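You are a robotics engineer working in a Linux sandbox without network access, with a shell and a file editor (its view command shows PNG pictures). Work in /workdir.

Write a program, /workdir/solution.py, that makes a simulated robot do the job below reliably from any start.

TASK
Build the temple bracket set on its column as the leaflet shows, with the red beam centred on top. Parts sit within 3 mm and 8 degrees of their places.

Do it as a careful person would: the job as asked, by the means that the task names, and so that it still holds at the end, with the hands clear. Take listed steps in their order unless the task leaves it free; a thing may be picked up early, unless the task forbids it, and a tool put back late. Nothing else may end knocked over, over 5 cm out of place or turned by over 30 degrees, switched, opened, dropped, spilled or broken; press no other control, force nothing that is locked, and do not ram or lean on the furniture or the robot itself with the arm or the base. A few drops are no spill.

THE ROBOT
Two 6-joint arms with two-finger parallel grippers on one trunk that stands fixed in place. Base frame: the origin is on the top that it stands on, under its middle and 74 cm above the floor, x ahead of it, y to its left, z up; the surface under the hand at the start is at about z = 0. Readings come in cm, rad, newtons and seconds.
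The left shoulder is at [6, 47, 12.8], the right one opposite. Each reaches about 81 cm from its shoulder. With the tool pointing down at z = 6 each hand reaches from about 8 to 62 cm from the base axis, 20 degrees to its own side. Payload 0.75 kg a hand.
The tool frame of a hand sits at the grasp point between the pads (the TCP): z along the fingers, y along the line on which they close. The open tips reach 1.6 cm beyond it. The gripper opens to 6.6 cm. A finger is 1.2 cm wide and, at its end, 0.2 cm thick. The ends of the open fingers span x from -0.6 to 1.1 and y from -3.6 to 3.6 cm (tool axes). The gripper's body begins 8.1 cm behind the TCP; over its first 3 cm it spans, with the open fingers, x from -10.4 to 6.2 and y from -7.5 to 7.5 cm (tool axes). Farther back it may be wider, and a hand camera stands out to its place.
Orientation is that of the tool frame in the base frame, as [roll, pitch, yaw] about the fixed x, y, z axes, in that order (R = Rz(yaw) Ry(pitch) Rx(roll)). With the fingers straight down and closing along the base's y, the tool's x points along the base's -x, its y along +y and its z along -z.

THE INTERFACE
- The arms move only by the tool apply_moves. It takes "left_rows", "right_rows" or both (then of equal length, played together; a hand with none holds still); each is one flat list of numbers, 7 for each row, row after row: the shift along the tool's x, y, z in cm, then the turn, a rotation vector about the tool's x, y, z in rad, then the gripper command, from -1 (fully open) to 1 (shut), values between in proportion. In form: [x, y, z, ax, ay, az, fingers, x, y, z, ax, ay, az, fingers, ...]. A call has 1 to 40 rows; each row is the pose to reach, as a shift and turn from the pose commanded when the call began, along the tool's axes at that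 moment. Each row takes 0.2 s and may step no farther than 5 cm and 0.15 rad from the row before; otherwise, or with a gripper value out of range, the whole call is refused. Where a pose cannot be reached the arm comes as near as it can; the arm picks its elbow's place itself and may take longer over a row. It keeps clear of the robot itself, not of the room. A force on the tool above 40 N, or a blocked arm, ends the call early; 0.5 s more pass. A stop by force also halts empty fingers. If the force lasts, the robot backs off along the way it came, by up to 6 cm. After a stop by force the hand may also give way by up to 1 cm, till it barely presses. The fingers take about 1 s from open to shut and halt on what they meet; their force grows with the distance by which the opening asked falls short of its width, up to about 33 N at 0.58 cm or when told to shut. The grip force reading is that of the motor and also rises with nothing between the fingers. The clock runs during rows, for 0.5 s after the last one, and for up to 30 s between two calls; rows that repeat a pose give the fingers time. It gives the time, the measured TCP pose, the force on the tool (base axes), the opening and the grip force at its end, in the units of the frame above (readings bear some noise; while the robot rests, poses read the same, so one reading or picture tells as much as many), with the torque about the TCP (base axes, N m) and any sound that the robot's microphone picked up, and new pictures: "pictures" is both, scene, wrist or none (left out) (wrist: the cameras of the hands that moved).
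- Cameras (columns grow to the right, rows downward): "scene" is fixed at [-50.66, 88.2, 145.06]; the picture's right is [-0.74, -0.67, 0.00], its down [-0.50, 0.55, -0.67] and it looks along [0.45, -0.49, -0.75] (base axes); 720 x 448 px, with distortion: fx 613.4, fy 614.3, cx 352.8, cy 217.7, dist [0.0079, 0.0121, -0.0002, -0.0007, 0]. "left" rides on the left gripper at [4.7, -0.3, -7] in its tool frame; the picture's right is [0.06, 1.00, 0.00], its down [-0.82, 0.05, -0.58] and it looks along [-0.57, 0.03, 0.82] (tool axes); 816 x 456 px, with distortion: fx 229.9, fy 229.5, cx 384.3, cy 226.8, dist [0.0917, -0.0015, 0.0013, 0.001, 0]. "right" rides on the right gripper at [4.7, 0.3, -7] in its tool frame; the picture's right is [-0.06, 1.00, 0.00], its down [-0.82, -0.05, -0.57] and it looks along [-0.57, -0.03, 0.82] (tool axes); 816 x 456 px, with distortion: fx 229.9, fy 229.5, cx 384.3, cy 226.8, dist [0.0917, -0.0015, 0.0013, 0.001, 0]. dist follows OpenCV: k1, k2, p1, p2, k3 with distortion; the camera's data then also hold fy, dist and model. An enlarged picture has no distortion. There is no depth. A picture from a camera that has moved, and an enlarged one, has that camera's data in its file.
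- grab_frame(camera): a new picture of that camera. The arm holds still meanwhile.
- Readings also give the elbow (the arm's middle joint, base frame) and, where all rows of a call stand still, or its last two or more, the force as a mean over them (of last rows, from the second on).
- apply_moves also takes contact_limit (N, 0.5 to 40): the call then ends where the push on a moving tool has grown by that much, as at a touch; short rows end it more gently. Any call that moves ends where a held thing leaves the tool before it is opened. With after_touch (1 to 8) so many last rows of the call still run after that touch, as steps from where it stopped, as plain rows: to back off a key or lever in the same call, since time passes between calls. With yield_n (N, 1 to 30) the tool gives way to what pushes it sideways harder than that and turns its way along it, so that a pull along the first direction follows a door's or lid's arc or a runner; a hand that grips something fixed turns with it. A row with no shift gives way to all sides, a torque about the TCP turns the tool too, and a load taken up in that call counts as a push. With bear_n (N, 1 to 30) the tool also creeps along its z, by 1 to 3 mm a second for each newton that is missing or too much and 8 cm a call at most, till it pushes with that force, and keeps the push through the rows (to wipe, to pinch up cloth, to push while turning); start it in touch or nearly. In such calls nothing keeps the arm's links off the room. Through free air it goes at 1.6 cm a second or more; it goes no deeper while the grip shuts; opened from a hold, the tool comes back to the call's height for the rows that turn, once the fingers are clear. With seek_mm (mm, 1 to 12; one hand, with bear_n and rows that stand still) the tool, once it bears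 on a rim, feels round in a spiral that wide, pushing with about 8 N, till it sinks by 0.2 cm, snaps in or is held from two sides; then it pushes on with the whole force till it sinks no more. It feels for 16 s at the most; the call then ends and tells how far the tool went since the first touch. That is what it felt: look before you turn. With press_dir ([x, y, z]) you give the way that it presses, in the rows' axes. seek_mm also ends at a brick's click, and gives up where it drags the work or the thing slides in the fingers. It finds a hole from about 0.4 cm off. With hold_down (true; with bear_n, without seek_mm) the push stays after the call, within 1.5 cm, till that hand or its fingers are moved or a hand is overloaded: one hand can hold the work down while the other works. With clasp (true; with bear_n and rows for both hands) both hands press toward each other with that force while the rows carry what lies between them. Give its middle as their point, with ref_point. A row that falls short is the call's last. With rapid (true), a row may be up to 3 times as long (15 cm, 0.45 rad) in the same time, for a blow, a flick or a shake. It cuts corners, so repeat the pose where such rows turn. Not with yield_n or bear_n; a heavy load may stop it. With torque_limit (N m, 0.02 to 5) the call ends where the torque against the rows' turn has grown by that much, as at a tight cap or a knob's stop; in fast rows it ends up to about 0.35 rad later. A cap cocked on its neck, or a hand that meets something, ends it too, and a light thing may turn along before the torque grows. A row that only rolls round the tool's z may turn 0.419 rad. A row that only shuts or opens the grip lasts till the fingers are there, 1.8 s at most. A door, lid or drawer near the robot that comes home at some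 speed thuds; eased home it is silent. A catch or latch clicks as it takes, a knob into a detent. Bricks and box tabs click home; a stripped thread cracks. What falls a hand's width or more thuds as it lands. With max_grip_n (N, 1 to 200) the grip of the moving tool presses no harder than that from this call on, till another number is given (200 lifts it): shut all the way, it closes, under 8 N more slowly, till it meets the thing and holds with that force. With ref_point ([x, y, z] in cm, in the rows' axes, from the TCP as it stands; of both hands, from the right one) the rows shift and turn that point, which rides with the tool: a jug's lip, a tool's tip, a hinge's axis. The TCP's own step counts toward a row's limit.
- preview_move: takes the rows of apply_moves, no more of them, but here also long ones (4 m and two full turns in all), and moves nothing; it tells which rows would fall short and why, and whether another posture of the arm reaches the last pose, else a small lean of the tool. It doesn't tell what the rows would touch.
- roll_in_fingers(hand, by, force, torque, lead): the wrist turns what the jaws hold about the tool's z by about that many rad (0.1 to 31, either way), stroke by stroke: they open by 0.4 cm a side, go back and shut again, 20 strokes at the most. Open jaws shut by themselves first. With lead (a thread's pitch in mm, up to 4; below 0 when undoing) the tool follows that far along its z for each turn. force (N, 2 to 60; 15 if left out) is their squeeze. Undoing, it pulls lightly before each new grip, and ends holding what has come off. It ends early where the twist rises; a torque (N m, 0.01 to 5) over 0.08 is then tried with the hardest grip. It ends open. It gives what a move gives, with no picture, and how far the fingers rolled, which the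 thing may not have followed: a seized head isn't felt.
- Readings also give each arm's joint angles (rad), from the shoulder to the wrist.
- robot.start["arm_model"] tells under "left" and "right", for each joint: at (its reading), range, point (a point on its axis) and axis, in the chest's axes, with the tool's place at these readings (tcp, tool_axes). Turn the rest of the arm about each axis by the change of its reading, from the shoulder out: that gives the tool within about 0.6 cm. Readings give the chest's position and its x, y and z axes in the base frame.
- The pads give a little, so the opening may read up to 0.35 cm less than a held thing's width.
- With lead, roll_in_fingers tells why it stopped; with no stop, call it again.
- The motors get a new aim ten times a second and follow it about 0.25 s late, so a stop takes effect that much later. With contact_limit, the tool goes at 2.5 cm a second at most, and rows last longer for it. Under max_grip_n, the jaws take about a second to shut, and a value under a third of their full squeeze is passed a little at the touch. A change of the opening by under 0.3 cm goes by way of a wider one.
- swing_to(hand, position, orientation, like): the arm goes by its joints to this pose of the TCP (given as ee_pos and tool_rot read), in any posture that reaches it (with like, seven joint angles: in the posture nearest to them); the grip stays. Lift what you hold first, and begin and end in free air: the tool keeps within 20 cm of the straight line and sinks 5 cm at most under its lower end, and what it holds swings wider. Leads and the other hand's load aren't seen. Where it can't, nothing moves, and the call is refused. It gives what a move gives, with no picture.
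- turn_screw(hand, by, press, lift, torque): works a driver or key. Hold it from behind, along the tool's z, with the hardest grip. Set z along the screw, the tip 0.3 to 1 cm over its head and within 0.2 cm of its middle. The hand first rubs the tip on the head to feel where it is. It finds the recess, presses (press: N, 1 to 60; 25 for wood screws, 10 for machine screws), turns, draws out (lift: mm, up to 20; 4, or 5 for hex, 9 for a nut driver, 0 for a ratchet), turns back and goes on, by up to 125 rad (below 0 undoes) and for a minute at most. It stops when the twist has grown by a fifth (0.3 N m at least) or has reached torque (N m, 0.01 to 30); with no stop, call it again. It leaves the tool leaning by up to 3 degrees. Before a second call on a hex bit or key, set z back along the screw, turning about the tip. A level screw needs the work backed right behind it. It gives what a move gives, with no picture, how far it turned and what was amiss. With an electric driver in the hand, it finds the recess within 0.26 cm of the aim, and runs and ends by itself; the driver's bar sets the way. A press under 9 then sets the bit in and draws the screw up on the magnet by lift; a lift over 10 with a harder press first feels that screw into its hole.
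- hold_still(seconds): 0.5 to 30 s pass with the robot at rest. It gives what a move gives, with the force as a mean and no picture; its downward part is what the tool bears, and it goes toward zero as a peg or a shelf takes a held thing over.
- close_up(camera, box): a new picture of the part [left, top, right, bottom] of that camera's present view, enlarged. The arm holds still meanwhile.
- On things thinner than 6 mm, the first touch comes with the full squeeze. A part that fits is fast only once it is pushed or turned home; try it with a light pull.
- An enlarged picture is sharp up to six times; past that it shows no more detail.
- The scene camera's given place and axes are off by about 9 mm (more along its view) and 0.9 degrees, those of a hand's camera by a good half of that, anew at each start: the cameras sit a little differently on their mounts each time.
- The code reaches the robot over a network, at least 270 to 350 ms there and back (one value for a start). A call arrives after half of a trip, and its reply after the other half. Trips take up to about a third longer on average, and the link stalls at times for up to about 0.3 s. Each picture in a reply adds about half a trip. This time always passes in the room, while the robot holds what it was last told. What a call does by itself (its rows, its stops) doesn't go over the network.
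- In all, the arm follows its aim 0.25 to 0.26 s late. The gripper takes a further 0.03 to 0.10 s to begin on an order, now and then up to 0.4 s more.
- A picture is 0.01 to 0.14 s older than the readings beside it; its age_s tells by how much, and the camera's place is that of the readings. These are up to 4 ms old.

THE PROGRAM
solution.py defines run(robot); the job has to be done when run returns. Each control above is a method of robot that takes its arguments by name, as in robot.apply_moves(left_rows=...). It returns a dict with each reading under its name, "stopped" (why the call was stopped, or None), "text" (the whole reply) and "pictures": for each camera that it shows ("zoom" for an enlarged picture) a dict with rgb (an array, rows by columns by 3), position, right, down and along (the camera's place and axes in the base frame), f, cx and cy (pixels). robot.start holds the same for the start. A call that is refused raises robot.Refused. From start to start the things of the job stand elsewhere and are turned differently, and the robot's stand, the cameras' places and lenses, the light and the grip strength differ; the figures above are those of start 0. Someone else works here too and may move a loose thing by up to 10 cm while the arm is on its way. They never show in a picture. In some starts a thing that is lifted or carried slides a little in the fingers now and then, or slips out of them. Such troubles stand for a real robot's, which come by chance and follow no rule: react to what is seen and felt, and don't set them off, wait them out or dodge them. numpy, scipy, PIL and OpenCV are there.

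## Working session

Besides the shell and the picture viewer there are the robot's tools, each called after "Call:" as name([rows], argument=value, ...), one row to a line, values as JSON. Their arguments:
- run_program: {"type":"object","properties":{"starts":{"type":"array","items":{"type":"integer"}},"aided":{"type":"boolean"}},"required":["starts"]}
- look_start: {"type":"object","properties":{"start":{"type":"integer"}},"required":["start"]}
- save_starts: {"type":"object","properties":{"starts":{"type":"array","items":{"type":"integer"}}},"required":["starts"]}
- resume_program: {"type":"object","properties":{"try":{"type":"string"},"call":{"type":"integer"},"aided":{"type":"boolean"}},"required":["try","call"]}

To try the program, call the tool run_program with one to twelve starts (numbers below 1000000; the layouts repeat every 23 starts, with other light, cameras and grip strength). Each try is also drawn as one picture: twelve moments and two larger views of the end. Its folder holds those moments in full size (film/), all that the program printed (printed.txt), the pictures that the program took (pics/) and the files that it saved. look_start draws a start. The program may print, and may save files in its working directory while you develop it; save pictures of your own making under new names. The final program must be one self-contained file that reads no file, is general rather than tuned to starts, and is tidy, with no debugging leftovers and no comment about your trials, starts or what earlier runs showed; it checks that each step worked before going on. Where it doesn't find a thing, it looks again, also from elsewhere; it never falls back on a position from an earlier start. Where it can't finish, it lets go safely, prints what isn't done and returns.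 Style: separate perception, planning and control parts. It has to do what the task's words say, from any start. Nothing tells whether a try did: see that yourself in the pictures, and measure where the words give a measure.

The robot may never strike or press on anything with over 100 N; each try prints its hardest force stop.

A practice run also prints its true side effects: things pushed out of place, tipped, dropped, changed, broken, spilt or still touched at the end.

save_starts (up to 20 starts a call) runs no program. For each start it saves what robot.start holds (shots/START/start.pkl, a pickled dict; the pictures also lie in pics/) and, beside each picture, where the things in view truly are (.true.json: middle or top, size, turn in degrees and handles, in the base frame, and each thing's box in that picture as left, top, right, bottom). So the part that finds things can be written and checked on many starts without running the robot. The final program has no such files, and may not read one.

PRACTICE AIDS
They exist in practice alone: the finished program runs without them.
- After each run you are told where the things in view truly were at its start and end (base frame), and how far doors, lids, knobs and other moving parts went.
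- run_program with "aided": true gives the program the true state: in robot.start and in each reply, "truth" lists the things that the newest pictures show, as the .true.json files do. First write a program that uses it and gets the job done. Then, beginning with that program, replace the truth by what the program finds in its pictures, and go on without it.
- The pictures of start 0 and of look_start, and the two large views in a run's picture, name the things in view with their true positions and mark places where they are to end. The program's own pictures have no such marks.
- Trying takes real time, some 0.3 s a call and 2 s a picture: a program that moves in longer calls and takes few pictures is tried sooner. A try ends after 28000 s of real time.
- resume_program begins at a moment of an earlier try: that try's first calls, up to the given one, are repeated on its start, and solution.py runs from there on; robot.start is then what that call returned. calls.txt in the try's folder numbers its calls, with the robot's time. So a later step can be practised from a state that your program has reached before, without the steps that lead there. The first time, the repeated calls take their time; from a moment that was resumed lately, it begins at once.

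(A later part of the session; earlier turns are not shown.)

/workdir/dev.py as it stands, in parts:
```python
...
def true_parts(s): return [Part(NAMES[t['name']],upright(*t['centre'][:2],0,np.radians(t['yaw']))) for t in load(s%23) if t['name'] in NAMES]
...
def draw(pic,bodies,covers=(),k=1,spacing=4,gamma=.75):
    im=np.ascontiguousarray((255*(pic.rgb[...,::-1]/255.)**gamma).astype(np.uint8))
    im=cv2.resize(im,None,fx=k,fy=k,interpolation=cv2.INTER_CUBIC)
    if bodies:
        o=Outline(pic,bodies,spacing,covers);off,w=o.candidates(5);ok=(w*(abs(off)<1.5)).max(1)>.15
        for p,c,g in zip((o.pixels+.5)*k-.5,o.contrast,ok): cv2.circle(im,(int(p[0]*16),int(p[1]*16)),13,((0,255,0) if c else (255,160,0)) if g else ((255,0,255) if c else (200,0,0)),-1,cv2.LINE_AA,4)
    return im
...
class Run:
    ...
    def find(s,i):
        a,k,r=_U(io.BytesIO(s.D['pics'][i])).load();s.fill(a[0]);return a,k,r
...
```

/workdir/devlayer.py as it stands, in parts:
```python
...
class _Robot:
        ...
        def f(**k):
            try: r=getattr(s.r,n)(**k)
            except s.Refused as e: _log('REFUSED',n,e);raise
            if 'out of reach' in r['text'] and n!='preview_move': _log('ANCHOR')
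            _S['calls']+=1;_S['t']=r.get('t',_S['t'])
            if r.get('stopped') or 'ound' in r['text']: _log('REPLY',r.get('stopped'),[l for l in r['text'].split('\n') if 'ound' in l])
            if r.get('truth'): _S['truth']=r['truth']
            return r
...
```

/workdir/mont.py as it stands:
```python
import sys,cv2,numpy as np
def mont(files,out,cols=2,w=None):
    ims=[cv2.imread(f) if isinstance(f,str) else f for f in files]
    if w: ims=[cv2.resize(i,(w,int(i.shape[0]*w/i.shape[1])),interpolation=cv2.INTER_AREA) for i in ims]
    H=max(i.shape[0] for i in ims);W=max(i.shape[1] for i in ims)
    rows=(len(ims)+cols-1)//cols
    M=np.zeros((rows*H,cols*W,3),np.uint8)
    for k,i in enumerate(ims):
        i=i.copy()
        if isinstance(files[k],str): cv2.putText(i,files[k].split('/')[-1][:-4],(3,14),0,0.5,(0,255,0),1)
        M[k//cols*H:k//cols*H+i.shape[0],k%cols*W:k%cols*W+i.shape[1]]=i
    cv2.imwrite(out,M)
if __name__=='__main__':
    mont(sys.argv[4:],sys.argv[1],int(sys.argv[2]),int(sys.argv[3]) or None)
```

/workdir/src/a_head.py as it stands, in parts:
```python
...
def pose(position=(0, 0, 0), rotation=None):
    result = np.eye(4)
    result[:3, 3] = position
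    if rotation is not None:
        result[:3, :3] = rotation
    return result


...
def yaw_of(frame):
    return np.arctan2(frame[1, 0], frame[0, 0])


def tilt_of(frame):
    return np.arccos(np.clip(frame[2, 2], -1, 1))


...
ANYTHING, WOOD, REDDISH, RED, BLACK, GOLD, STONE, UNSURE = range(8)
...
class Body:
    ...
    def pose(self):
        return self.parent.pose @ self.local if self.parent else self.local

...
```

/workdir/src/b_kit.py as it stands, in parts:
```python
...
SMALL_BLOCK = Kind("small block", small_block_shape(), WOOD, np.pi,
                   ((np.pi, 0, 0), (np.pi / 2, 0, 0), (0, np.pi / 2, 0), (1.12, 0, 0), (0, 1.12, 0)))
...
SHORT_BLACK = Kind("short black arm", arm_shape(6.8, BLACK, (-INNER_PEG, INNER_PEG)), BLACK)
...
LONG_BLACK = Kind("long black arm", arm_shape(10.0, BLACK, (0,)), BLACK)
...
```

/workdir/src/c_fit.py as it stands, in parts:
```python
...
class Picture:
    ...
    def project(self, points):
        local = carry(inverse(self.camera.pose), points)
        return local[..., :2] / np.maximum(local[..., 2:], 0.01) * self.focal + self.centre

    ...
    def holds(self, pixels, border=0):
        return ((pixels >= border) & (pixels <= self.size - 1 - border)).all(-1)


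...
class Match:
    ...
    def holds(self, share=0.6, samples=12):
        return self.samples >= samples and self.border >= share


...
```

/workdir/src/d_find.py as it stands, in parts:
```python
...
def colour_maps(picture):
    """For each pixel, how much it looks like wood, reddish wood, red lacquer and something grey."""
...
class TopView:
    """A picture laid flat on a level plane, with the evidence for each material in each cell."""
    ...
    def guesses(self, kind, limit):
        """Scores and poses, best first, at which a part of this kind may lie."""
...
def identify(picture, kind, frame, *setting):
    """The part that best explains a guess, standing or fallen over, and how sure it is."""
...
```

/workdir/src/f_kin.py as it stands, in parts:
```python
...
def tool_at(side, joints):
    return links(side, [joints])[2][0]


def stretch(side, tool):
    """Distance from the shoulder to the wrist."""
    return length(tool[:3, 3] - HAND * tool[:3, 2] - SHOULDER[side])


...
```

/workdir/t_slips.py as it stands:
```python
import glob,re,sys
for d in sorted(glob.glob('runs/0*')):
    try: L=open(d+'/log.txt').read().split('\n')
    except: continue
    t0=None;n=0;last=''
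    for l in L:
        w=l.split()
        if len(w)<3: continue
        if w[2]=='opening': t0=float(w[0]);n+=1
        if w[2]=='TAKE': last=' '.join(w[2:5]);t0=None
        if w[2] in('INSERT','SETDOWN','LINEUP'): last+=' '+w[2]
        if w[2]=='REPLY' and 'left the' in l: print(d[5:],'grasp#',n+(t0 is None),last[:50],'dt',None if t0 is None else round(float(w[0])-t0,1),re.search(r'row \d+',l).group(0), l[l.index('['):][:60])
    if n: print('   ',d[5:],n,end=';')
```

View /workdir/v/a.png

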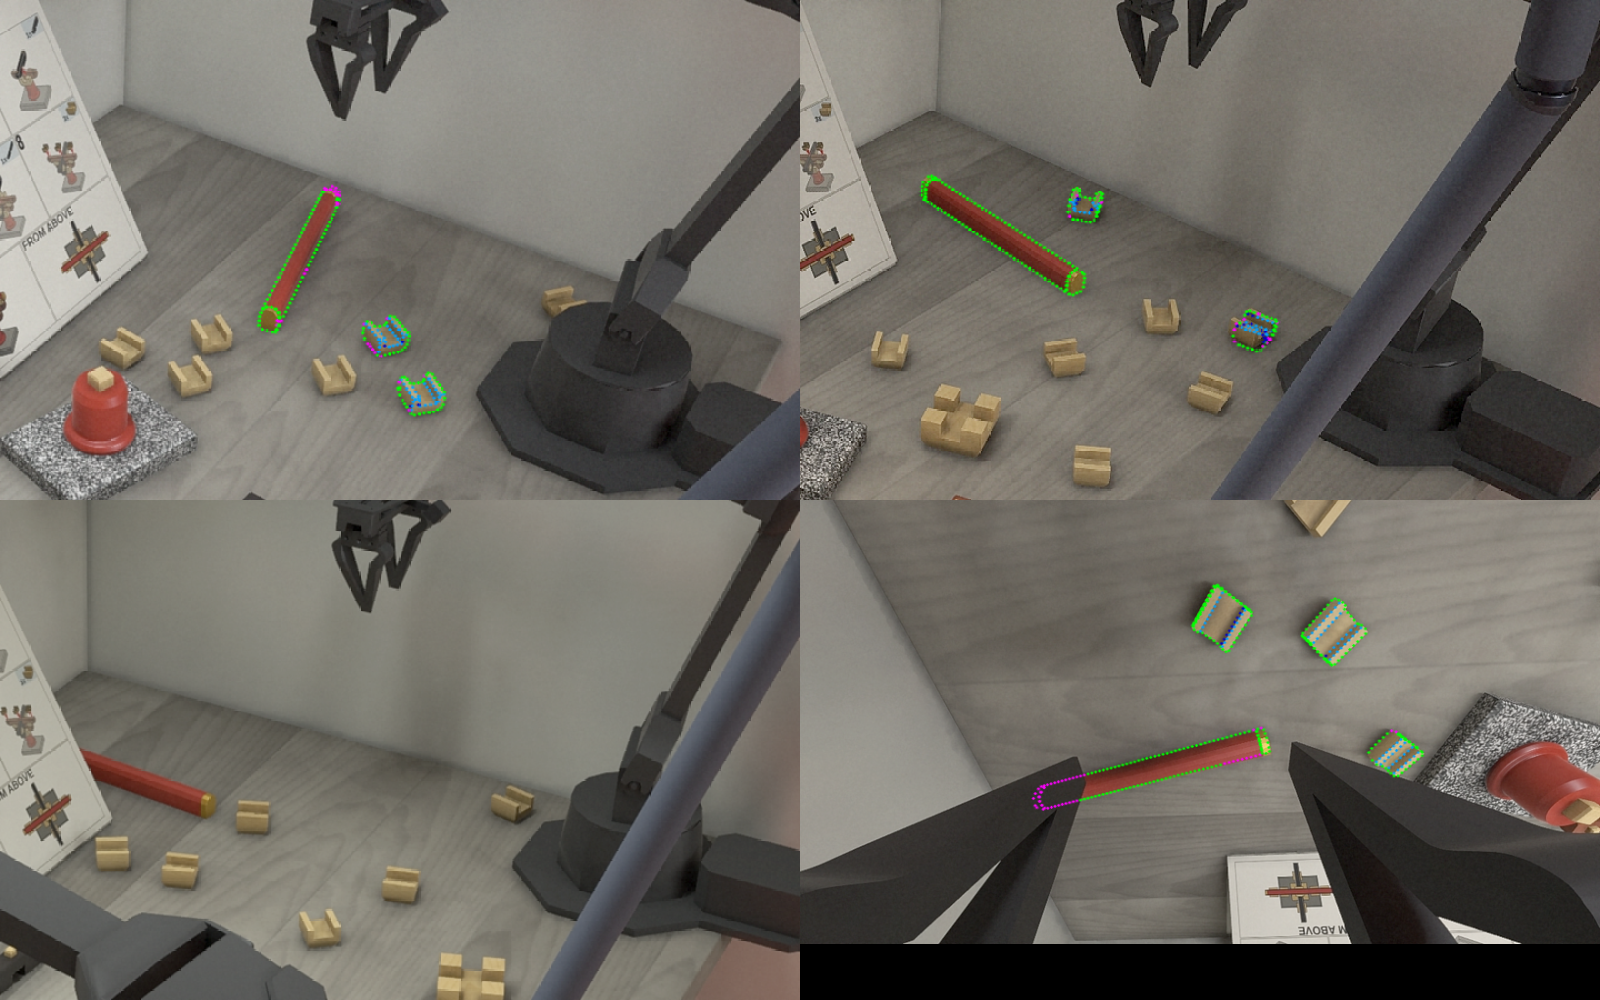

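```bash
cd /workdir; grep -E "find|room" runs/025_start35/log.txt | head -16 | cut -c1-300; python3 - <<'E'
from dev import *
R=Run('025_start35');a,k,r=R.find(0)
pic,kinds,low,high=a;covers=k['covers']
v=TopView(pic,low,high,covers=covers)
print(pic.camera.pose[:3,3],[(round(float(s),2),f[:2,3]) for s,f in v.guesses(SMALL_BLOCK,12)])
print([(p.kind.name,p.pose[:2,3],round(s,2)) for p,s in r.items()])
ims=[np.dstack([v.seen*255]*3).astype(np.uint8),np.dstack([v.evidence[WOOD]*255]*3).astype(np.uint8),np.dstack([colour_maps(pic)[WOOD]*255]*3).astype(np.uint8)]
mont(ims,'v/a.png',3,500)
E
```

```text
   3.8 c5  find0 p 2 
   3.8 c6  find1 p 3 sb 1.00 (23.9 -31.5 17 t0); sb 0.97 (41.9 -35.9 24 t0); lb 0.73 (11.2 -17.9 20 t0); sb 0.73 (27.4 -20.6 118 t0)
   3.8 c7  find2 p 4 sb 0.97 (23.9 -31.5 17 t0); sb 0.96 (41.9 -35.9 -155 t0); lra 0.87 (40.5 15.1 4 t0); sb 0.85 (27.2 -20.8 131 t0); lb 0.82 (11.2 -17.9 20 t0); lra 0.79 (10.4 20.7 114 t0)
   3.8 c8  find3 p 5 sra 0.90 (11.9 17.2 113 t0); lra 0.86 (40.5 15.1 4 t0)
   3.8 c9 room [[44.5, -58.0], [55.6, -11.5], [75.1, 0.0]] 3
  26.1 c11  find4 p 7 sba 0.88 (24.3 8.2 -3 t0); sra 0.80 (10.8 17.2 112 t0); lra 0.78 (39.8 15.3 6 t0)
  32.7 c13  find5 p 8 lra 0.97 (40.5 14.7 4 t0); sba 0.83 (25.2 7.5 178 t0)
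  36.8 c15  find6 p 9 lra 0.85 (40.9 15.7 4 t0); lba 0.84 (48.7 -1.0 86 t0); sb 0.58 (38.3 -7.6 -80 t64)
  42.7 c17  find7 p 10 sb 0.94 (38.6 -9.6 18 t0); lra 0.94 (41.0 15.4 4 t0); c 0.93 (27.7 -2.5 173 t0); sba 0.89 (25.9 8.1 -2 t0)
  52.2 c20  find8 p 11 sb 0.96 (39.7 -11.1 16 t0); sba 0.94 (26.4 7.3 -1 t0); c 0.88 (28.2 -3.4 173 t0); sb 0.85 (27.8 -22.2 131 t0)
  57.8 c22  find9 p 12 sb 1.00 (49.8 -23.1 33 t0); sb 0.96 (38.1 -10.3 18 t0); sb 0.91 (42.6 -23.6 19 t0); lba 0.87 (47.9 -1.9 85 t0)
  63.1 c24  find10 p 13 lb 1.00 (11.3 -18.1 20 t0); sb 1.00 (43.4 -23.6 19 t0); sb 0.97 (24.0 -31.8 15 t0); sb 0.96 (27.4 -21.1 131 t0); sb 0.83 (42.0 -36.2 24 t0); sb 0.65 (38.5 -10.6 -160 t180)
  67.4 c26  find11 p 14 sb 1.00 (41.5 -36.1 24 t0); rb 1.00 (58.0 -37.3 174 t0); sb 0.96 (50.0 -23.0 34 t0); sb 0.92 (42.9 -23.5 19 t0)
  72.5 c28  find12 p 15 sb 0.95 (41.5 -35.9 24 t0); rb 0.89 (58.0 -37.0 175 t0)
  77.9 c30  find13 p 16 sb 1.00 (23.7 -31.9 14 t0); sb 0.93 (41.9 -36.1 25 t0)
  82.6 c34  find14 p 19 
[-41.59 132.79 110.61] [(0.7, array([ 42.5, -37.5])), (0.31, array([ 47.75, -37.25]))]
[('red beam', array([ 54.54, -36.75]), np.float64(0.31)), ('red beam', array([ 55.77, -36.87]), np.float64(0.0)), ('long reddish arm', array([ 56.26, -35.85]), np.float64(0.26)), ('long black arm', array([  6.31, -82.17]), np.float64(0.0)), ('long black arm', array([ 71.82, -40.85]), np.float64(0.29)), ('long black arm', array([ 71.85, -40.75]), np.float64(0.07)), ('large block', array([ 43.08, -34.4 ]), np.float64(0.09)), ('large block', array([ 41.26, -37.93]), np.float64(0.07)), ('large block', array([ 41.23, -37.92]), np.float64(0.07)), ('large block', array([ 41.25, -37.94]), np.float64(0.07)), ('short reddish arm', array([ 54.81, -35.69]), np.float64(0.38)), ('short black arm', array([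  6.46, -85.12]), np.float64(0.0)), ('short black arm', array([ 71.64, -40.51]), np.float64(0.0)), ('small block', array([ 42.48, -36.99]), np.float64(0.38)), ('small block', array([ 47.96, -36.43]), np.float64(0.12))]
```

View /workdir/v/a.png

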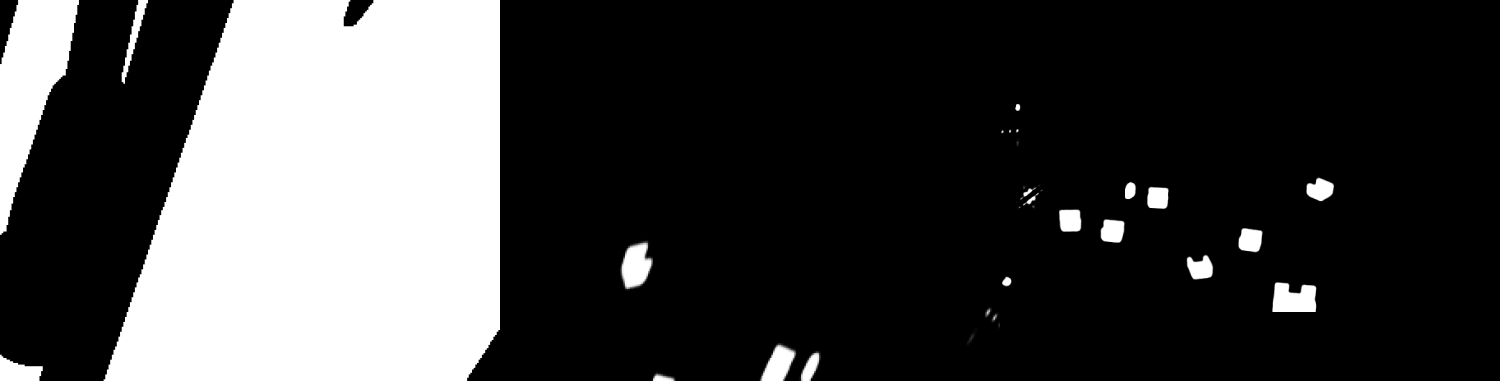

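```bash
cd /workdir; cat lg.py | head -20; grep -vE " fit[0-9]" runs/025_start34/log.txt | awk '/INSPECT 2/{f=1} f' | head -42 | cut -c1-170; echo; grep -vE "find[0-3] " runs/025_start25/log.txt | awk '/TAKE/{f=1} f' | head -34 | cut -c1-190
```

```text
"""lg.py run from_regex n [flags: m=matches s=slip e=err t=take details]"""
import sys,re,glob
d=glob.glob('/workdir/runs/'+sys.argv[1])[0];F=sys.argv[4] if len(sys.argv)>4 else '';n=int(sys.argv[3]);on=0;fit=''
for l in open(d+'/log.txt'):
    on=on or re.search(sys.argv[2],l)
    if not on: continue
    w=l.split()
    if len(w)>2 and re.match(r'fit\d',w[2]): fit='#'+w[2][3:]+(' '+' '.join(w[5:-1]) if 'm' in F else '');continue
    l=' '.join(w[1:])
    if 't' not in F and re.search(r'sight|find\d|opening',l): continue
    if ' off ' in l or ' sight ' in l:
        l=l.split(' ',1)[1].replace('off ','')+' '+fit
        if 'e' not in F: l=re.sub(r'err \[.*?\] ','',l)
        if 's' not in F: l=re.sub(r'slip \[.*?\] ','',l)
    print(re.sub(r'(?<![\d])0\.','.',l)[:230]);n-=1
    if n<=0: break
 128.1 c98 INSPECT 2 True [-0.04 0.05 -0.01|0.0 0.0 0.1]
 128.1 c98 TAKE left sba [24.8 15.6 -0. ] cost 2.5 lean -20 roll 0 at [4.  0.  1.7] spot None
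 134.9 c101  find8 p 45 lra 0.92 (36.6 16.0 88 t0); sba 0.80 (24.7 15.7 28 t0)
 138.1 c103    sight True tool [-0.95 -0.12 -2.50|-0.1 0.3 0.5] err [-0.90 -1.07 -0.14|-1.7 -2.4 -1.2]
 140.0 c105    sight True tool [0.04 0.00 -0.16|-0.0 0.6 0.6] err [-0.97 -1.15 -0.15|-1.6 -1.9 -1.4]
 147.1 c110   opening 1.71
 147.1 c110 INSERT 3 left
 151.7 c113    off [-1.21 -0.30 5.44|-0.4 6.7 0.1] err [-1.16 -0.79 0.13|-2.7 -1.8 0.1] slip [0.04 0.02 0.10|0.3 -0.1 0.3]
 154.4 c116    off [0.17 -0.02 3.08|-0.1 8.2 0.1] err [-1.21 -0.75 0.03|-2.5 -1.6 0.2] slip [0.04 0.02 0.10|0.2 -0.1 0.2]
 154.4 c116 LINEUP 2.50 (0, 0)
 159.6 c122    off [0.44 0.05 2.81|0.2 7.3 0.2] err [-1.19 -0.76 0.16|-2.6 -1.8 0.2] slip [0.04 0.01 0.09|0.3 -0.1 0.2]
 161.7 c125    off [0.40 0.02 1.84|0.2 8.4 0.1] err [-1.26 -0.79 0.10|-2.6 -1.8 0.1] slip [0.04 0.01 0.09|0.2 -0.1 0.2]
 161.7 c125 DIP 2.50 True
 164.9 c129    off [0.25 0.05 1.67|0.5 8.6 -0.1] err [-1.23 -0.74 0.04|-2.6 -1.8 0.1] slip [0.03 0.02 0.03|0.1 1.0 0.2]
 172.2 c137    off [0.12 0.05 1.15|0.4 10.7 0.1] err [-1.17 -0.73 0.09|-2.5 -1.8 0.3] slip [0.02 0.01 -0.07|0.2 2.4 0.1]
 175.4 c141    off [0.09 0.04 1.27|0.6 10.6 0.1] err [-1.17 -0.75 0.07|-2.5 -1.9 0.3] slip [0.03 0.01 -0.07|0.1 2.3 0.1]
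 179.5 c144 SLID [-0.15 0.05 1.18|0.7 10.9 -0.1]
 182.6 c149    off [-0.05 0.01 0.87|0.5 10.9 0.0] err [-1.22 -0.77 0.08|-2.7 -1.8 0.3] slip [0.02 0.01 -0.07|0.2 2.4 0.1]
 182.6 c149 DIP 1.20 True
 185.0 c151    off [-0.76 -0.20 0.47|-0.2 3.9 0.2] err [-1.22 -0.77 0.08|-2.7 -1.8 0.3] slip [0.02 0.01 -0.07|0.2 2.4 0.1]
 185.0 c152 SETBACK the short black arm and its seat do not show clearly
 191.2 c155 INSERT 3 left
 192.4 c157    off [-0.59 -0.19 5.77|-0.2 7.1 0.2] err [-1.19 -0.77 0.09|-2.5 -1.8 0.1] slip [0.02 0.01 -0.07|0.2 2.4 0.1]
 192.4 c158 SETBACK the short black arm and its seat do not show clearly
 200.9 c159 SETDOWN left
 217.1 c166 TAKE right sba [13.1  7.4  0. ] cost 1.3 lean 0 roll 0 at [-4.   0.   1.7] spot None
 228.0 c169  find9 p 69 sba 0.73 (13.0 7.3 151 t0)
 231.5 c171    sight True tool [0.25 -0.10 -2.58|0.4 -0.0 -0.6] err [-0.55 0.15 -0.32|-1.7 -2.8 6.1]
 233.5 c173    sight True tool [0.06 0.02 -0.14|0.1 -0.1 -0.0] err [-0.51 0.18 -0.27|-1.9 -2.8 6.3]
 240.7 c178   opening 1.72
 240.7 c178 INSERT 3 right
 243.3 c180    off [-0.30 0.06 5.72|0.2 -6.8 0.2] err [-0.25 -0.06 -0.40|-1.2 -1.7 5.7] slip [0.00 0.00 0.00|0.0 0.0 0.0]
 243.3 c181 SETBACK the short black arm and its seat do not show clearly
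 254.3 c182 INSERT 3 right
 255.6 c184    off [-0.52 0.08 5.65|0.1 -6.8 -0.0] err [-0.25 -0.06 -0.40|-1.2 -1.7 5.7] slip [0.00 0.00 0.00|0.0 0.0 0.0]
 255.6 c185 SETBACK the short black arm and its seat do not show clearly
 266.7 c186 SETDOWN right
 281.9 c193 TAKE right sba [ 38.1 -12.4   0. ] cost 1.6 lean -20 roll 0 at [4.  0.  1.7] spot None
 287.9 c195  find10 p 77 sb 0.97 (44.2 -14.6 158 t0); sb 0.92 (33.9 -28.2 146 t0); sb 0.90 (33.0 -22.8 160 t0); sba 0.83 (38.3 -12.4 -104 t0)
 292.8 c197    sight True tool [-0.79 0.14 -2.42|0.1 -0.4 -0.3] err [0.10 -0.17 -0.01|-2.5 -0.1 5.4]
 295.1 c199    sight True tool [0.09 -0.02 -0.16|-0.0 0.2 0.0] err [0.11 -0.16 -0.04|-2.5 -0.1 5.5]
 301.8 c204   opening 1.71

  24.4 c12 TAKE right lb [ 25.2 -21.4  -0. ] cost 0.2 lean -20 roll 0 at [0.  0.  1.6] spot None
  30.8 c14  find5 p 9 lb 0.99 (24.9 -21.8 16 t0); sb 0.97 (37.5 -20.8 23 t0); sra 0.78 (14.0 -10.8 70 t0)
  30.8 c14  fit3 p 9 lb 98:0.99 sb 45:0.96 sra 47:0.93 0.0s
  33.8 c16  fit4 p 10 lb 164:0.99 0.0s
  33.8 c16    sight True tool [-0.86 -0.48 -2.77|1.5 0.4 0.2] err [0.25 0.09 0.07|1.8 -1.6 2.1]
  35.8 c18  fit5 p 11 lb 178:0.98 0.0s
  35.8 c18    sight True tool [-0.38 -0.68 -0.98|0.2 -0.1 1.8] err [0.41 0.16 0.07|1.3 -0.0 0.4]
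  38.6 c21  fit6 p 12 lb 176:0.96 0.0s
  38.6 c21    sight True tool [-0.38 -0.70 -0.92|-0.6 -0.5 1.8] err [0.54 0.14 0.03|0.6 1.9 -0.1]
  41.3 c24  fit7 p 13 lb 177:0.97 0.0s
  41.3 c24    sight True tool [-0.38 -0.70 -0.89|-1.0 -0.5 1.9] err [0.73 -0.00 -0.11|-0.2 4.2 -1.1]
  43.2 c25 REPLY stopped (right hand): the force on the tool passed its limit at 42 N (the readings are from after the stop); the commanded pose is now the measured one []
  43.2 c25 SETBACK the right arm was stopped: stopped (right hand): the force on the tool passed its limit at 42 N (the readings are from after the stop); the commanded pose is now the measu
  46.3 c27 TAKE right lb [ 25.2 -21.5   0. ] cost 0.2 lean -20 roll 0 at [0.  0.  1.6] spot None
  47.9 c29  find6 p 14 sb 1.00 (38.0 -20.9 22 t0); lb 0.98 (25.1 -21.3 16 t0); sra 0.81 (14.3 -10.0 68 t0)
  47.9 c29  fit8 p 14 sb 47:0.98 lb 100:0.99 sra 48:0.93 0.0s
  51.1 c31  fit9 p 15 lb 168:0.99 0.0s
  51.1 c31    sight True tool [-1.22 -0.35 -2.65|0.6 -0.1 -0.2] err [0.24 0.08 0.11|1.7 -1.6 2.0]
  53.3 c32 REPLY stopped in row 3 (right hand): the force on the tool passed its limit at 45 N (the readings are from after the stop); the commanded pose is now the measured one []
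  53.3 c32 SETBACK the right arm was stopped: stopped in row 3 (right hand): the force on the tool passed its limit at 45 N (the readings are from after the stop); the commanded pose is now 
  56.5 c34 TAKE right lb [ 25.2 -21.2   0. ] cost 0.9 lean -20 roll 0 at [0.  0.  1.6] spot None
  62.6 c36  find7 p 16 lb 0.99 (26.3 -21.4 15 t0); sb 0.98 (40.1 -21.3 21 t0); sb 0.86 (26.3 -35.4 157 t0)
  62.6 c36  fit10 p 16 lb 92:0.99 sb 36:0.97 sb 32:0.78 0.0s
  65.7 c38  fit11 p 17 lb 158:0.98 0.0s
  65.7 c38    sight True tool [-1.01 0.35 -3.41|-0.8 1.1 0.0] err [-0.30 0.06 -0.27|1.8 2.4 2.8]
  67.9 c40  fit12 p 18 lb 180:1.00 0.0s
  67.9 c40    sight True tool [-0.09 0.50 -1.32|-2.4 0.9 -2.1] err [-0.27 0.03 -0.17|1.7 2.3 5.1]
  70.8 c43  fit13 p 19 lb 198:0.93 0.0s
  70.8 c43    sight True tool [0.09 0.10 0.12|-0.1 -0.0 -0.7] err [-0.05 0.11 -0.14|1.9 2.4 5.1]
  78.6 c48   opening 5.59
  78.6 c48 INSERT 1 right
  81.7 c50  fit14 p 20 c 133:0.99 lb 168:0.90 0.0s
  81.7 c51  fit15 p 21 c 197:0.94 lb 39:0.72 0.0s
  81.7 c51  fit16 p 20 21 c 336:0.96 lb 207:0.86 0.1s
```

```bash
cd /workdir; awk '/DIP 2.50 True/{f=1} f' runs/025_start34/log.txt | grep fit | head -22 | cut -c1-150
```

```text
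 164.9 c128  fit67 p 56 c 14:0.50 lb 48:1.00 sra 130:0.81 sba 134:0.90 0.0s
 164.9 c129  fit68 p 57 c 75:0.78 lb 38:0.98 sra 50:0.98 sba 0:0.00 0.0s
 164.9 c129  fit69 p 56 57 c 88:0.70 lb 88:0.95 sra 180:0.82 sba 134:0.93 0.1s
 172.2 c136  fit70 p 58 c 9:0.32 lb 55:1.00 sra 136:0.96 sba 135:0.90 0.0s
 172.2 c137  fit71 p 59 c 74:0.78 lb 36:1.00 sra 50:0.98 sba 0:0.00 0.0s
 172.2 c137  fit72 p 58 59 c 83:0.69 lb 91:0.99 sra 186:0.98 sba 136:0.89 0.1s
 175.4 c140  fit73 p 60 c 9:0.44 lb 55:0.98 sra 140:0.84 sba 135:0.90 0.0s
 175.4 c141  fit74 p 61 c 74:0.79 lb 37:0.98 sra 50:0.96 sba 0:0.00 0.0s
 175.4 c141  fit75 p 60 61 c 85:0.69 lb 92:0.98 sra 191:0.90 sba 135:0.90 0.1s
 182.6 c148  fit76 p 62 c 6:0.49 lb 70:0.92 sra 145:0.97 sba 137:0.85 0.0s
 182.6 c149  fit77 p 63 c 76:0.80 lb 36:0.98 sra 50:0.98 sba 0:0.00 0.0s
 182.6 c149  fit78 p 62 63 c 82:0.73 lb 107:0.96 sra 195:0.98 sba 134:0.85 0.1s
 185.0 c151  fit79 p 64 c 2:0.00 lb 103:0.18 sra 193:0.10 sba 136:0.65 0.2s
 185.0 c151  fit80 p 64 lb 71:0.40 sra 161:0.49 sba 133:0.67 0.5s
 185.0 c151  fit81 p 64 lb 67:0.34 sra 163:0.53 sba 135:0.65 0.0s
 185.0 c152  fit82 p 65 c 69:0.71 lb 33:0.96 sra 39:0.94 0.0s
 192.4 c157  fit83 p 66 c 16:0.22 lb 32:0.16 sra 145:0.28 sba 135:0.68 0.1s
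 192.4 c157  fit84 p 66 c 12:0.53 lb 32:0.13 sra 152:0.28 sba 137:0.63 0.4s
 192.4 c157  fit85 p 66 c 13:0.61 lb 35:0.15 sra 153:0.27 sba 134:0.70 0.0s
 192.4 c158  fit86 p 67 c 69:0.80 lb 31:0.71 sra 39:0.35 0.1s
 208.8 c161  fit87 p 68 sba 137:0.65 0.0s
 208.8 c161  fit88 p 68 sba 136:0.84 0.1s
```

```bash
cd /workdir; python3 - <<'E'
from dev import *
R=Run('025_start34');ims=[]
for n in (56,58,62,64,66):
    im=cv2.imread(R.files[n]);h,w=im.shape[:2];im=im[:int(h*.8),int(w*.2):int(w*.8)].copy();im=(255*(im/255.)**.7).astype(np.uint8);cv2.putText(im,str(n),(4,22),0,.7,(0,255,255),2);ims.append(im)
for n in (63,65,67):
    im=cv2.imread(R.files[n]);h,w=im.shape[:2];im=(255*(im/255.)**.7).astype(np.uint8);cv2.putText(im,str(n),(4,22),0,.7,(0,255,255),2);ims.append(im)
mont(ims,'v/a.png',4,480)
E
```

```text
(no output)
```

View /workdir/v/a.png

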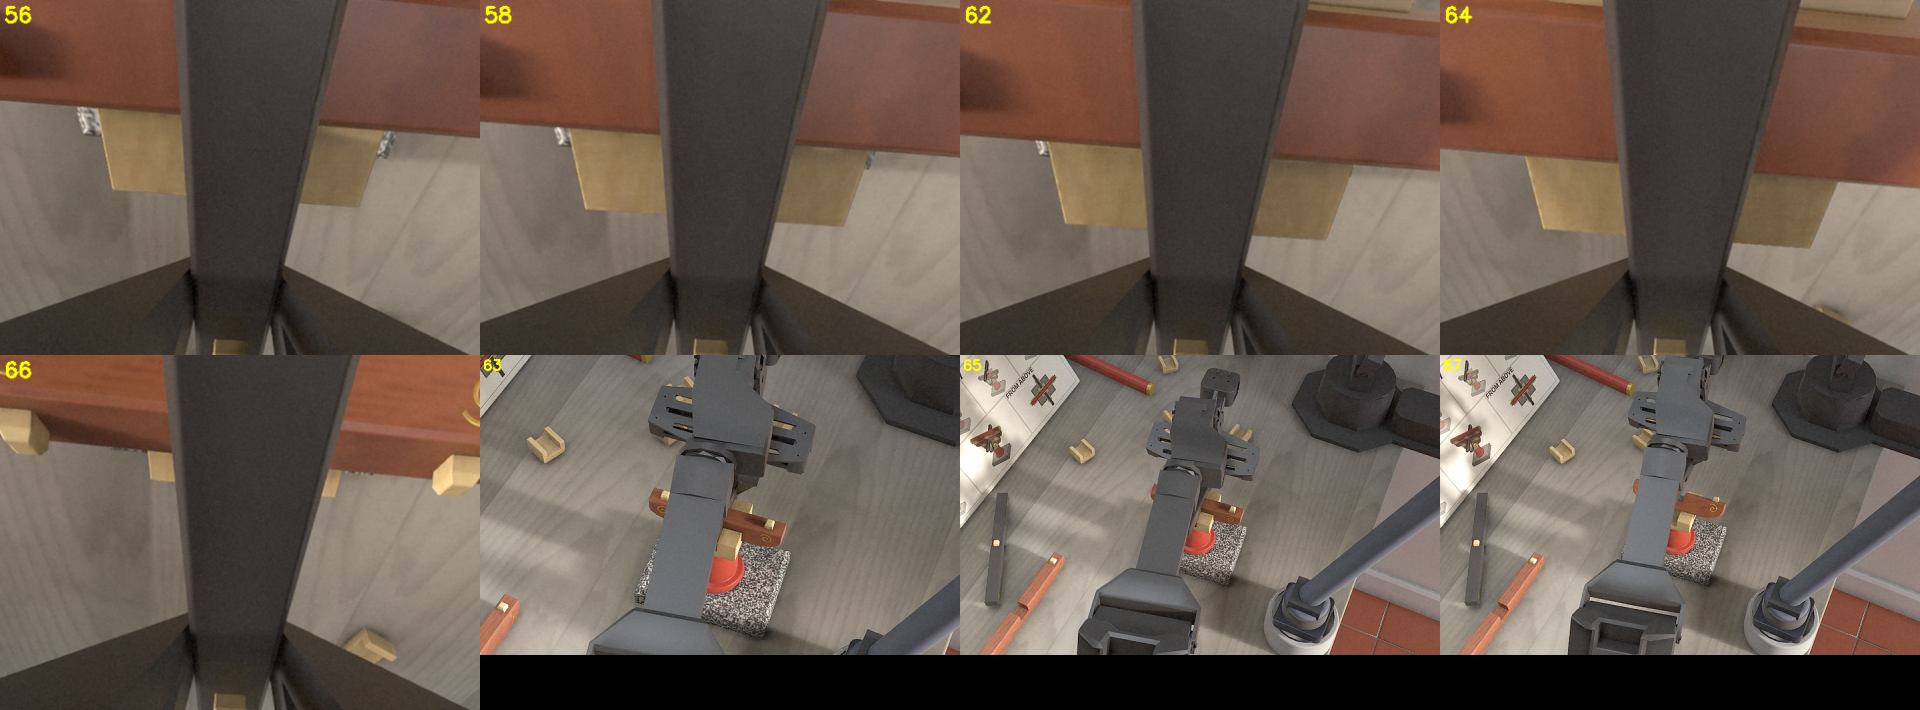

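```bash
cd /workdir; head -8 runs/025_start31/log.txt | cut -c1-150;head -4 runs/025_start37/log.txt | cut -c1-150;  awk '/INSPECT 3/{f=1} f' runs/025_start31/log.txt | head -12 | cut -c1-220; python3 - <<'E'
from dev import *
R=Run('025_start34')
for m in R.D['moves']:
    if 148<m['c']<152: print(m['c'],m['before'],m['turn'],m['after']-m['before'],stretch(m['side'],tool_at(m['side'],m['before'])))
E
```

```text
   1.4 c2  fit0 p 0 x 47:1.00 x 47:1.00 0.5s
   4.3 c4  fit1 p 1 x 44:0.12 x 45:0.66 0.5s
   4.3 c4 SETBACK the right camera does not show the fingers clearly
   4.3 c5  fit2 p 2 x 47:1.00 x 47:1.00 0.5s
   4.3 c6  fit3 p 3 x 49:1.00 x 49:1.00 0.4s
   4.3 c7  find0 p 4 rb 1.00 (48.6 -44.6 171 t0); sb 0.87 (45.5 -55.4 117 t0); sb 0.70 (19.1 -48.1 11 t0)
   4.3 c8  find1 p 5 rb 1.00 (48.5 -44.6 171 t0); sb 0.96 (42.4 -20.5 126 t0); sb 0.94 (17.8 -20.3 36 t0); lb 0.93 (29.7 -16.2 23 t0); sb 0.92 (45.5 -
   4.3 c9  find2 p 6 sb 1.00 (42.4 -20.4 126 t0); sb 0.98 (29.6 -31.5 58 t0); sb 0.96 (17.7 -20.3 37 t0); c 0.93 (40.2 -2.6 22 t0); lb 0.91 (29.7 -16.
   1.3 c2  fit0 p 0 x 45:0.71 x 46:0.94 0.4s
   1.3 c2 SETBACK the left camera does not show the fingers clearly
   1.3 c3  fit1 p 1 x 40:0.98 x 41:1.00 0.5s
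   4.8 c5  fit2 p 2 x 48:1.00 x 48:1.00 0.4s
 412.3 c305 INSPECT 3 True [0.03 0.05 -0.00|0.0 -0.0 -0.5]
 412.3 c305 TAKE left sb [47.8 45.5  1.6] cost 28.9 lean -70 roll 0 at [0.  0.  1.2] spot None
 418.4 c307  find38 p 144 
 418.4 c307 SETBACK the small block is not where it was
 423.8 c309  find39 p 145 rb 1.00 (50.3 -42.7 171 t0); sb 0.91 (47.3 -53.5 117 t0); sb 0.68 (29.0 -41.4 121 t0)
 423.8 c310  find40 p 146 rb 1.00 (50.3 -42.7 171 t0); sb 1.00 (44.1 -18.6 127 t0); sb 0.98 (19.5 -18.4 36 t0); sb 0.91 (47.3 -53.5 116 t0); sb 0.90 (28.9 -41.7 133 t0); sb 0.89 (31.4 -29.6 57 t0)
 423.8 c311  find41 p 147 sb 1.00 (44.1 -18.6 128 t0); sb 0.97 (19.5 -18.4 36 t0); sb 0.93 (31.4 -29.6 58 t0)
 423.8 c312  find42 p 148 lba 0.98 (11.3 22.1 148 t0); sb 0.55 (44.4 48.0 164 t0)
 434.9 c314  find43 p 149 lba 0.88 (11.4 22.2 148 t0)
 434.9 c314  fit199 p 149 lba 90:0.99 0.0s
 439.3 c316  find44 p 150 lra 0.95 (43.4 18.7 68 t0)
 439.3 c316  fit200 p 150 lra 115:0.97 0.0s
150 [-1.31  0.86  0.56 -0.04  1.58  0.15] [ 0.01 -0.2   0.4  -0.04 -0.3   0.02] [ 0.01 -0.21  0.39 -0.04 -0.3   0.02] 59.56240353753825
```

```bash
cd /workdir; python3 - <<'E'
from dev import *
R=Run('017_start19');ims=[]
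for i in (28,35):
    a,k,r=R.find(i);pic,kinds,low,high,doubt,covers,hints=a
    v=TopView(pic,low,high,covers=covers);maps=colour_maps(pic)
    print([k.name for k in kinds],low,high)
    for kind in (SHORT_BLACK,LONG_BLACK):
      for s,f in v.guesses(kind,4):
        p,su=identify(pic,kind,f,doubt,maps,covers);print(i,kind.name,round(float(s),2),f[:2,3],round(np.degrees(yaw_of(f))),'->',p.middle,round(np.degrees(tilt_of(p.pose))),round(su,2))
    ims+=[draw(pic,[]),np.dstack([v.evidence[BLACK]*255,v.evidence[BLACK]*255,v.seen*100+v.evidence[BLACK]*155]).astype(np.uint8)]
mont(ims,'v/a.png',2,700)
E
```

```text
Traceback (most recent call last):
  File "<stdin>", line 4, in <module>
ValueError: not enough values to unpack (expected 7, got 4)
```

View /workdir/v/a.png

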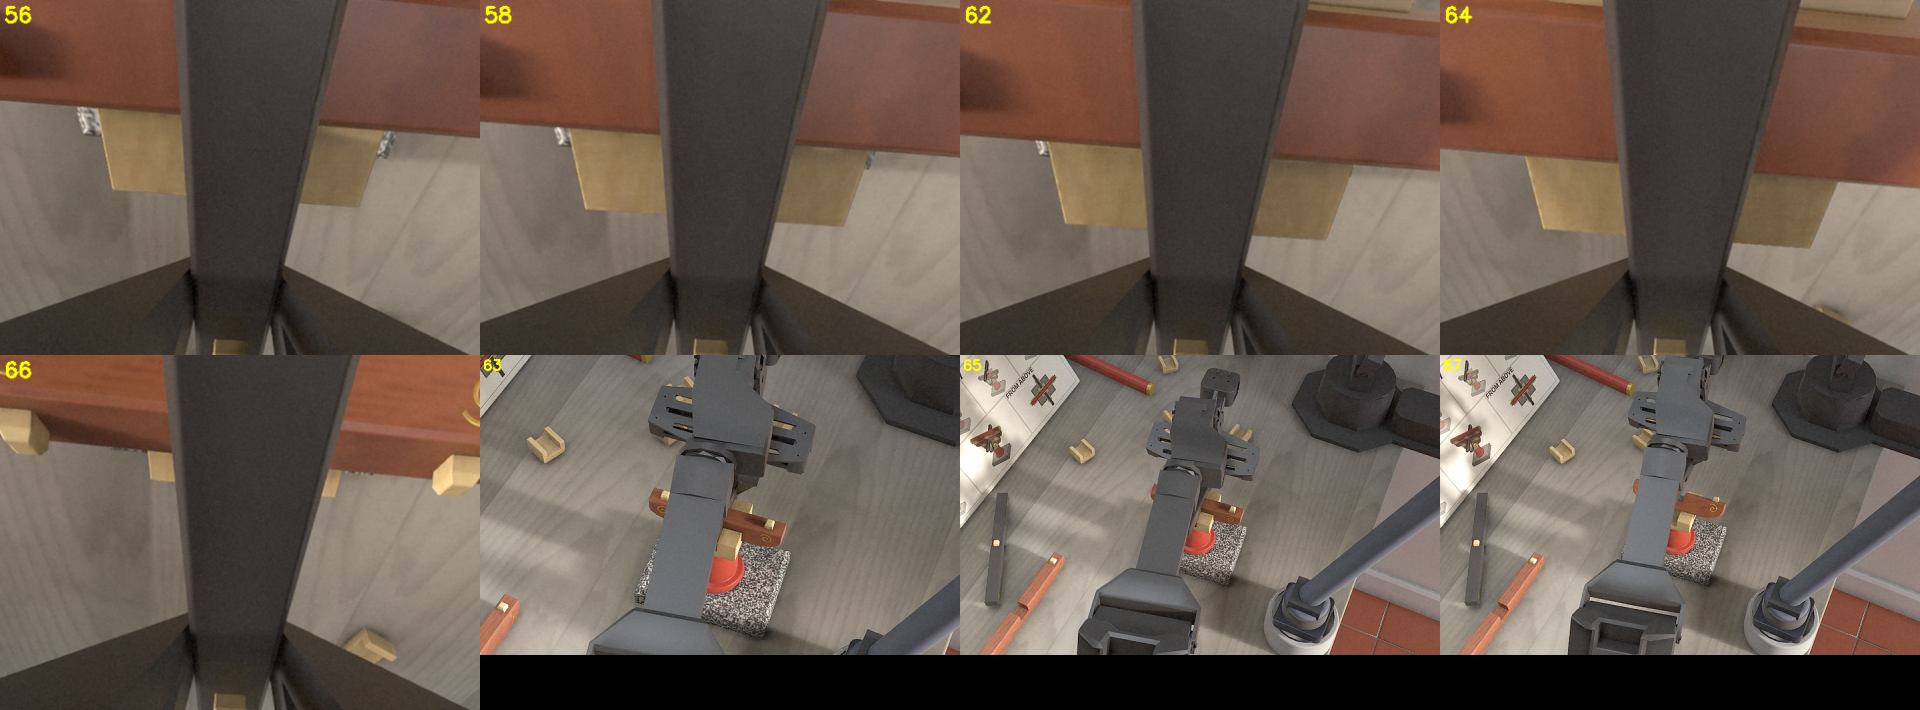

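```bash
cd /workdir; cat >> dev.py <<'E'
def findargs(R,i):
    a,k,r=R.find(i);d=dict(doubt=0.,covers=(),hints=());d.update(zip('picture kinds low high doubt covers hints'.split(),a));d.update(k);return d
E
python3 - <<'E'
from dev import *
R=Run('017_start19');ims=[]
for i in (28,35):
    globals().update(findargs(R,i));pic=picture
    v=TopView(pic,low,high,covers=covers);maps=colour_maps(pic)
    for kind in (SHORT_BLACK,):
      for s,f in v.guesses(kind,4):
        p,su=identify(pic,kind,f,doubt,maps,covers);print(i,kind.name,round(float(s),2),f[:2,3],round(np.degrees(yaw_of(f))),'->',p.middle,round(np.degrees(tilt_of(p.pose))),round(su,2))
    ims+=[draw(pic,[]),cv2.resize(np.dstack([v.evidence[BLACK]*255,v.evidence[BLACK]*255,v.seen*100+v.evidence[BLACK]*155]).astype(np.uint8),(600,380))]
mont(ims,'v/a.png',2,600)
E
```

```text
28 short black arm 0.76 [ 10.25 -11.75] 51 -> [ 10.48 -12.12   1.6 ] 0 0.34
28 short black arm 0.47 [ 64.5 -32.5] 137 -> [ 62.41 -30.39   1.6 ] 0 0.0
28 short black arm 0.46 [ 66.  -23.5] 154 -> [ 66.3  -23.75   1.6 ] 0 0.0
28 short black arm 0.44 [ 60.   -10.75] 171 -> [ 63.19 -11.26   1.6 ] 0 0.2
35 short black arm 0.46 [ 13. -11.] 51 -> [ 13.   -10.72   1.6 ] 0 0.0
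35 short black arm 0.45 [14.75 -8.5 ] 51 -> [14.63 -7.77  1.6 ] 0 0.26
35 short black arm 0.29 [1.5  0.25] 86 -> [ 1.53 -0.12  1.6 ] 0 0.0
35 short black arm 0.26 [ 2.   -2.25] 94 -> [ 1.63 -2.08  1.6 ] 0 0.0
```

View /workdir/v/a.png

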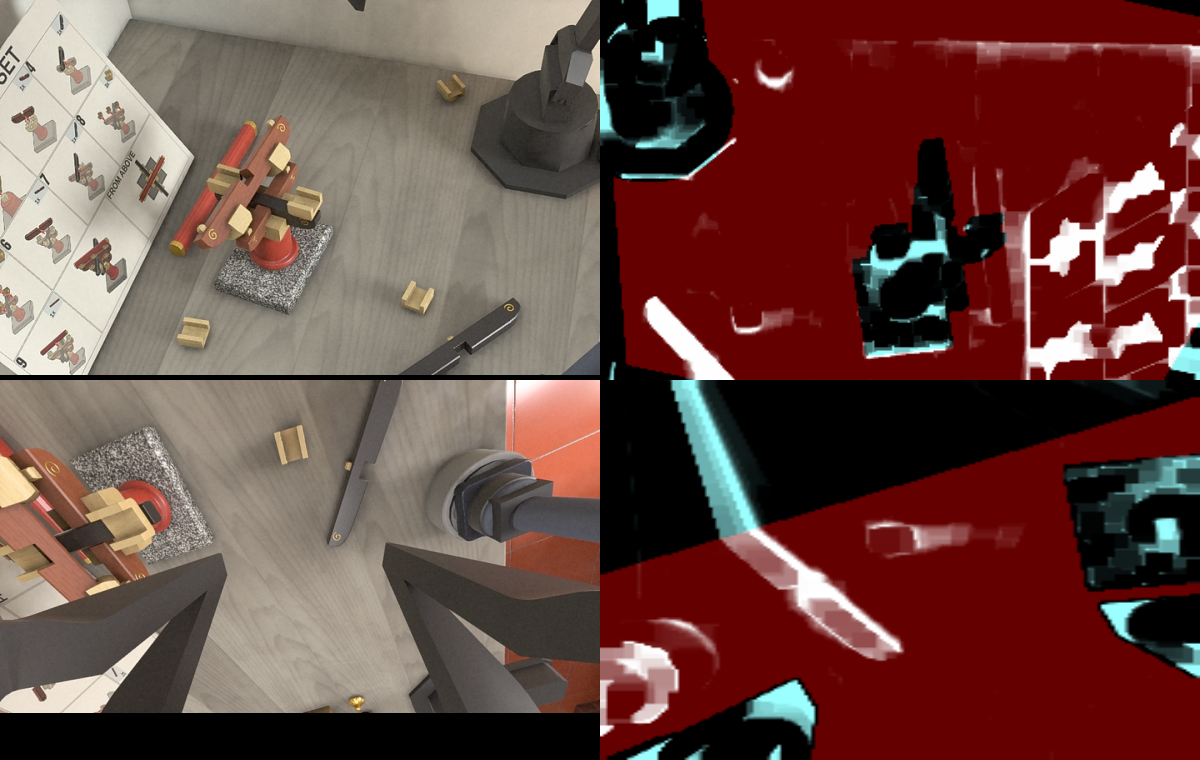

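```bash
cd /workdir; python3 t_slips.py | sed 's/    0[0-9]*_start[0-9]* [0-9]*;//g'; python3 - <<'E'
from dev import *
R=Run('024_start5');ims=[]
for i in range(6,22):
    d=findargs(R,i)
    c=d['picture'].project(np.array([[*true_parts(5)[0].pose[:2,3],2.]]))[0]
    if d['picture'].holds(c,40):
        im=draw(d['picture'],[]);x0,y0=np.maximum(c.astype(int)-(220,170),0);im=im[y0:y0+340,x0:x0+440].copy();cv2.putText(im,str(i),(4,22),0,.7,(0,255,255),2);ims.append(im)
mont(ims,'v/a.png',4,400)
E
```

```text
012_start0 grasp# 13 TAKE right sb INSERT dt 1.5 row 1 []
012_start13 grasp# 3 TAKE left sba INSERT dt 1.2 row 1 []
012_start20 grasp# 7 TAKE right sb INSERT dt 3.2 row 12 []
012_start20 grasp# 10 TAKE left lba SETDOWN dt 1.2 row 2 []
017_start19 grasp# 9 TAKE left lra SETDOWN dt 1.0 row 1 []
017_start19 grasp# 16 TAKE right lba INSERT dt 2.5 row 8 []
024_start5 grasp# 1 TAKE right lb INSERT dt 2.8 row 9 []
025_start24 grasp# 7 TAKE right sb INSERT dt 2.8 row 10 []
025_start30 grasp# 9 TAKE right lra INSERT dt 1.1 row 1 []
025_start37 grasp# 3 TAKE right sra INSERT dt 1.0 row 1 []
025_start37 grasp# 5 TAKE left sba INSERT dt 3.9 row 16 []
```

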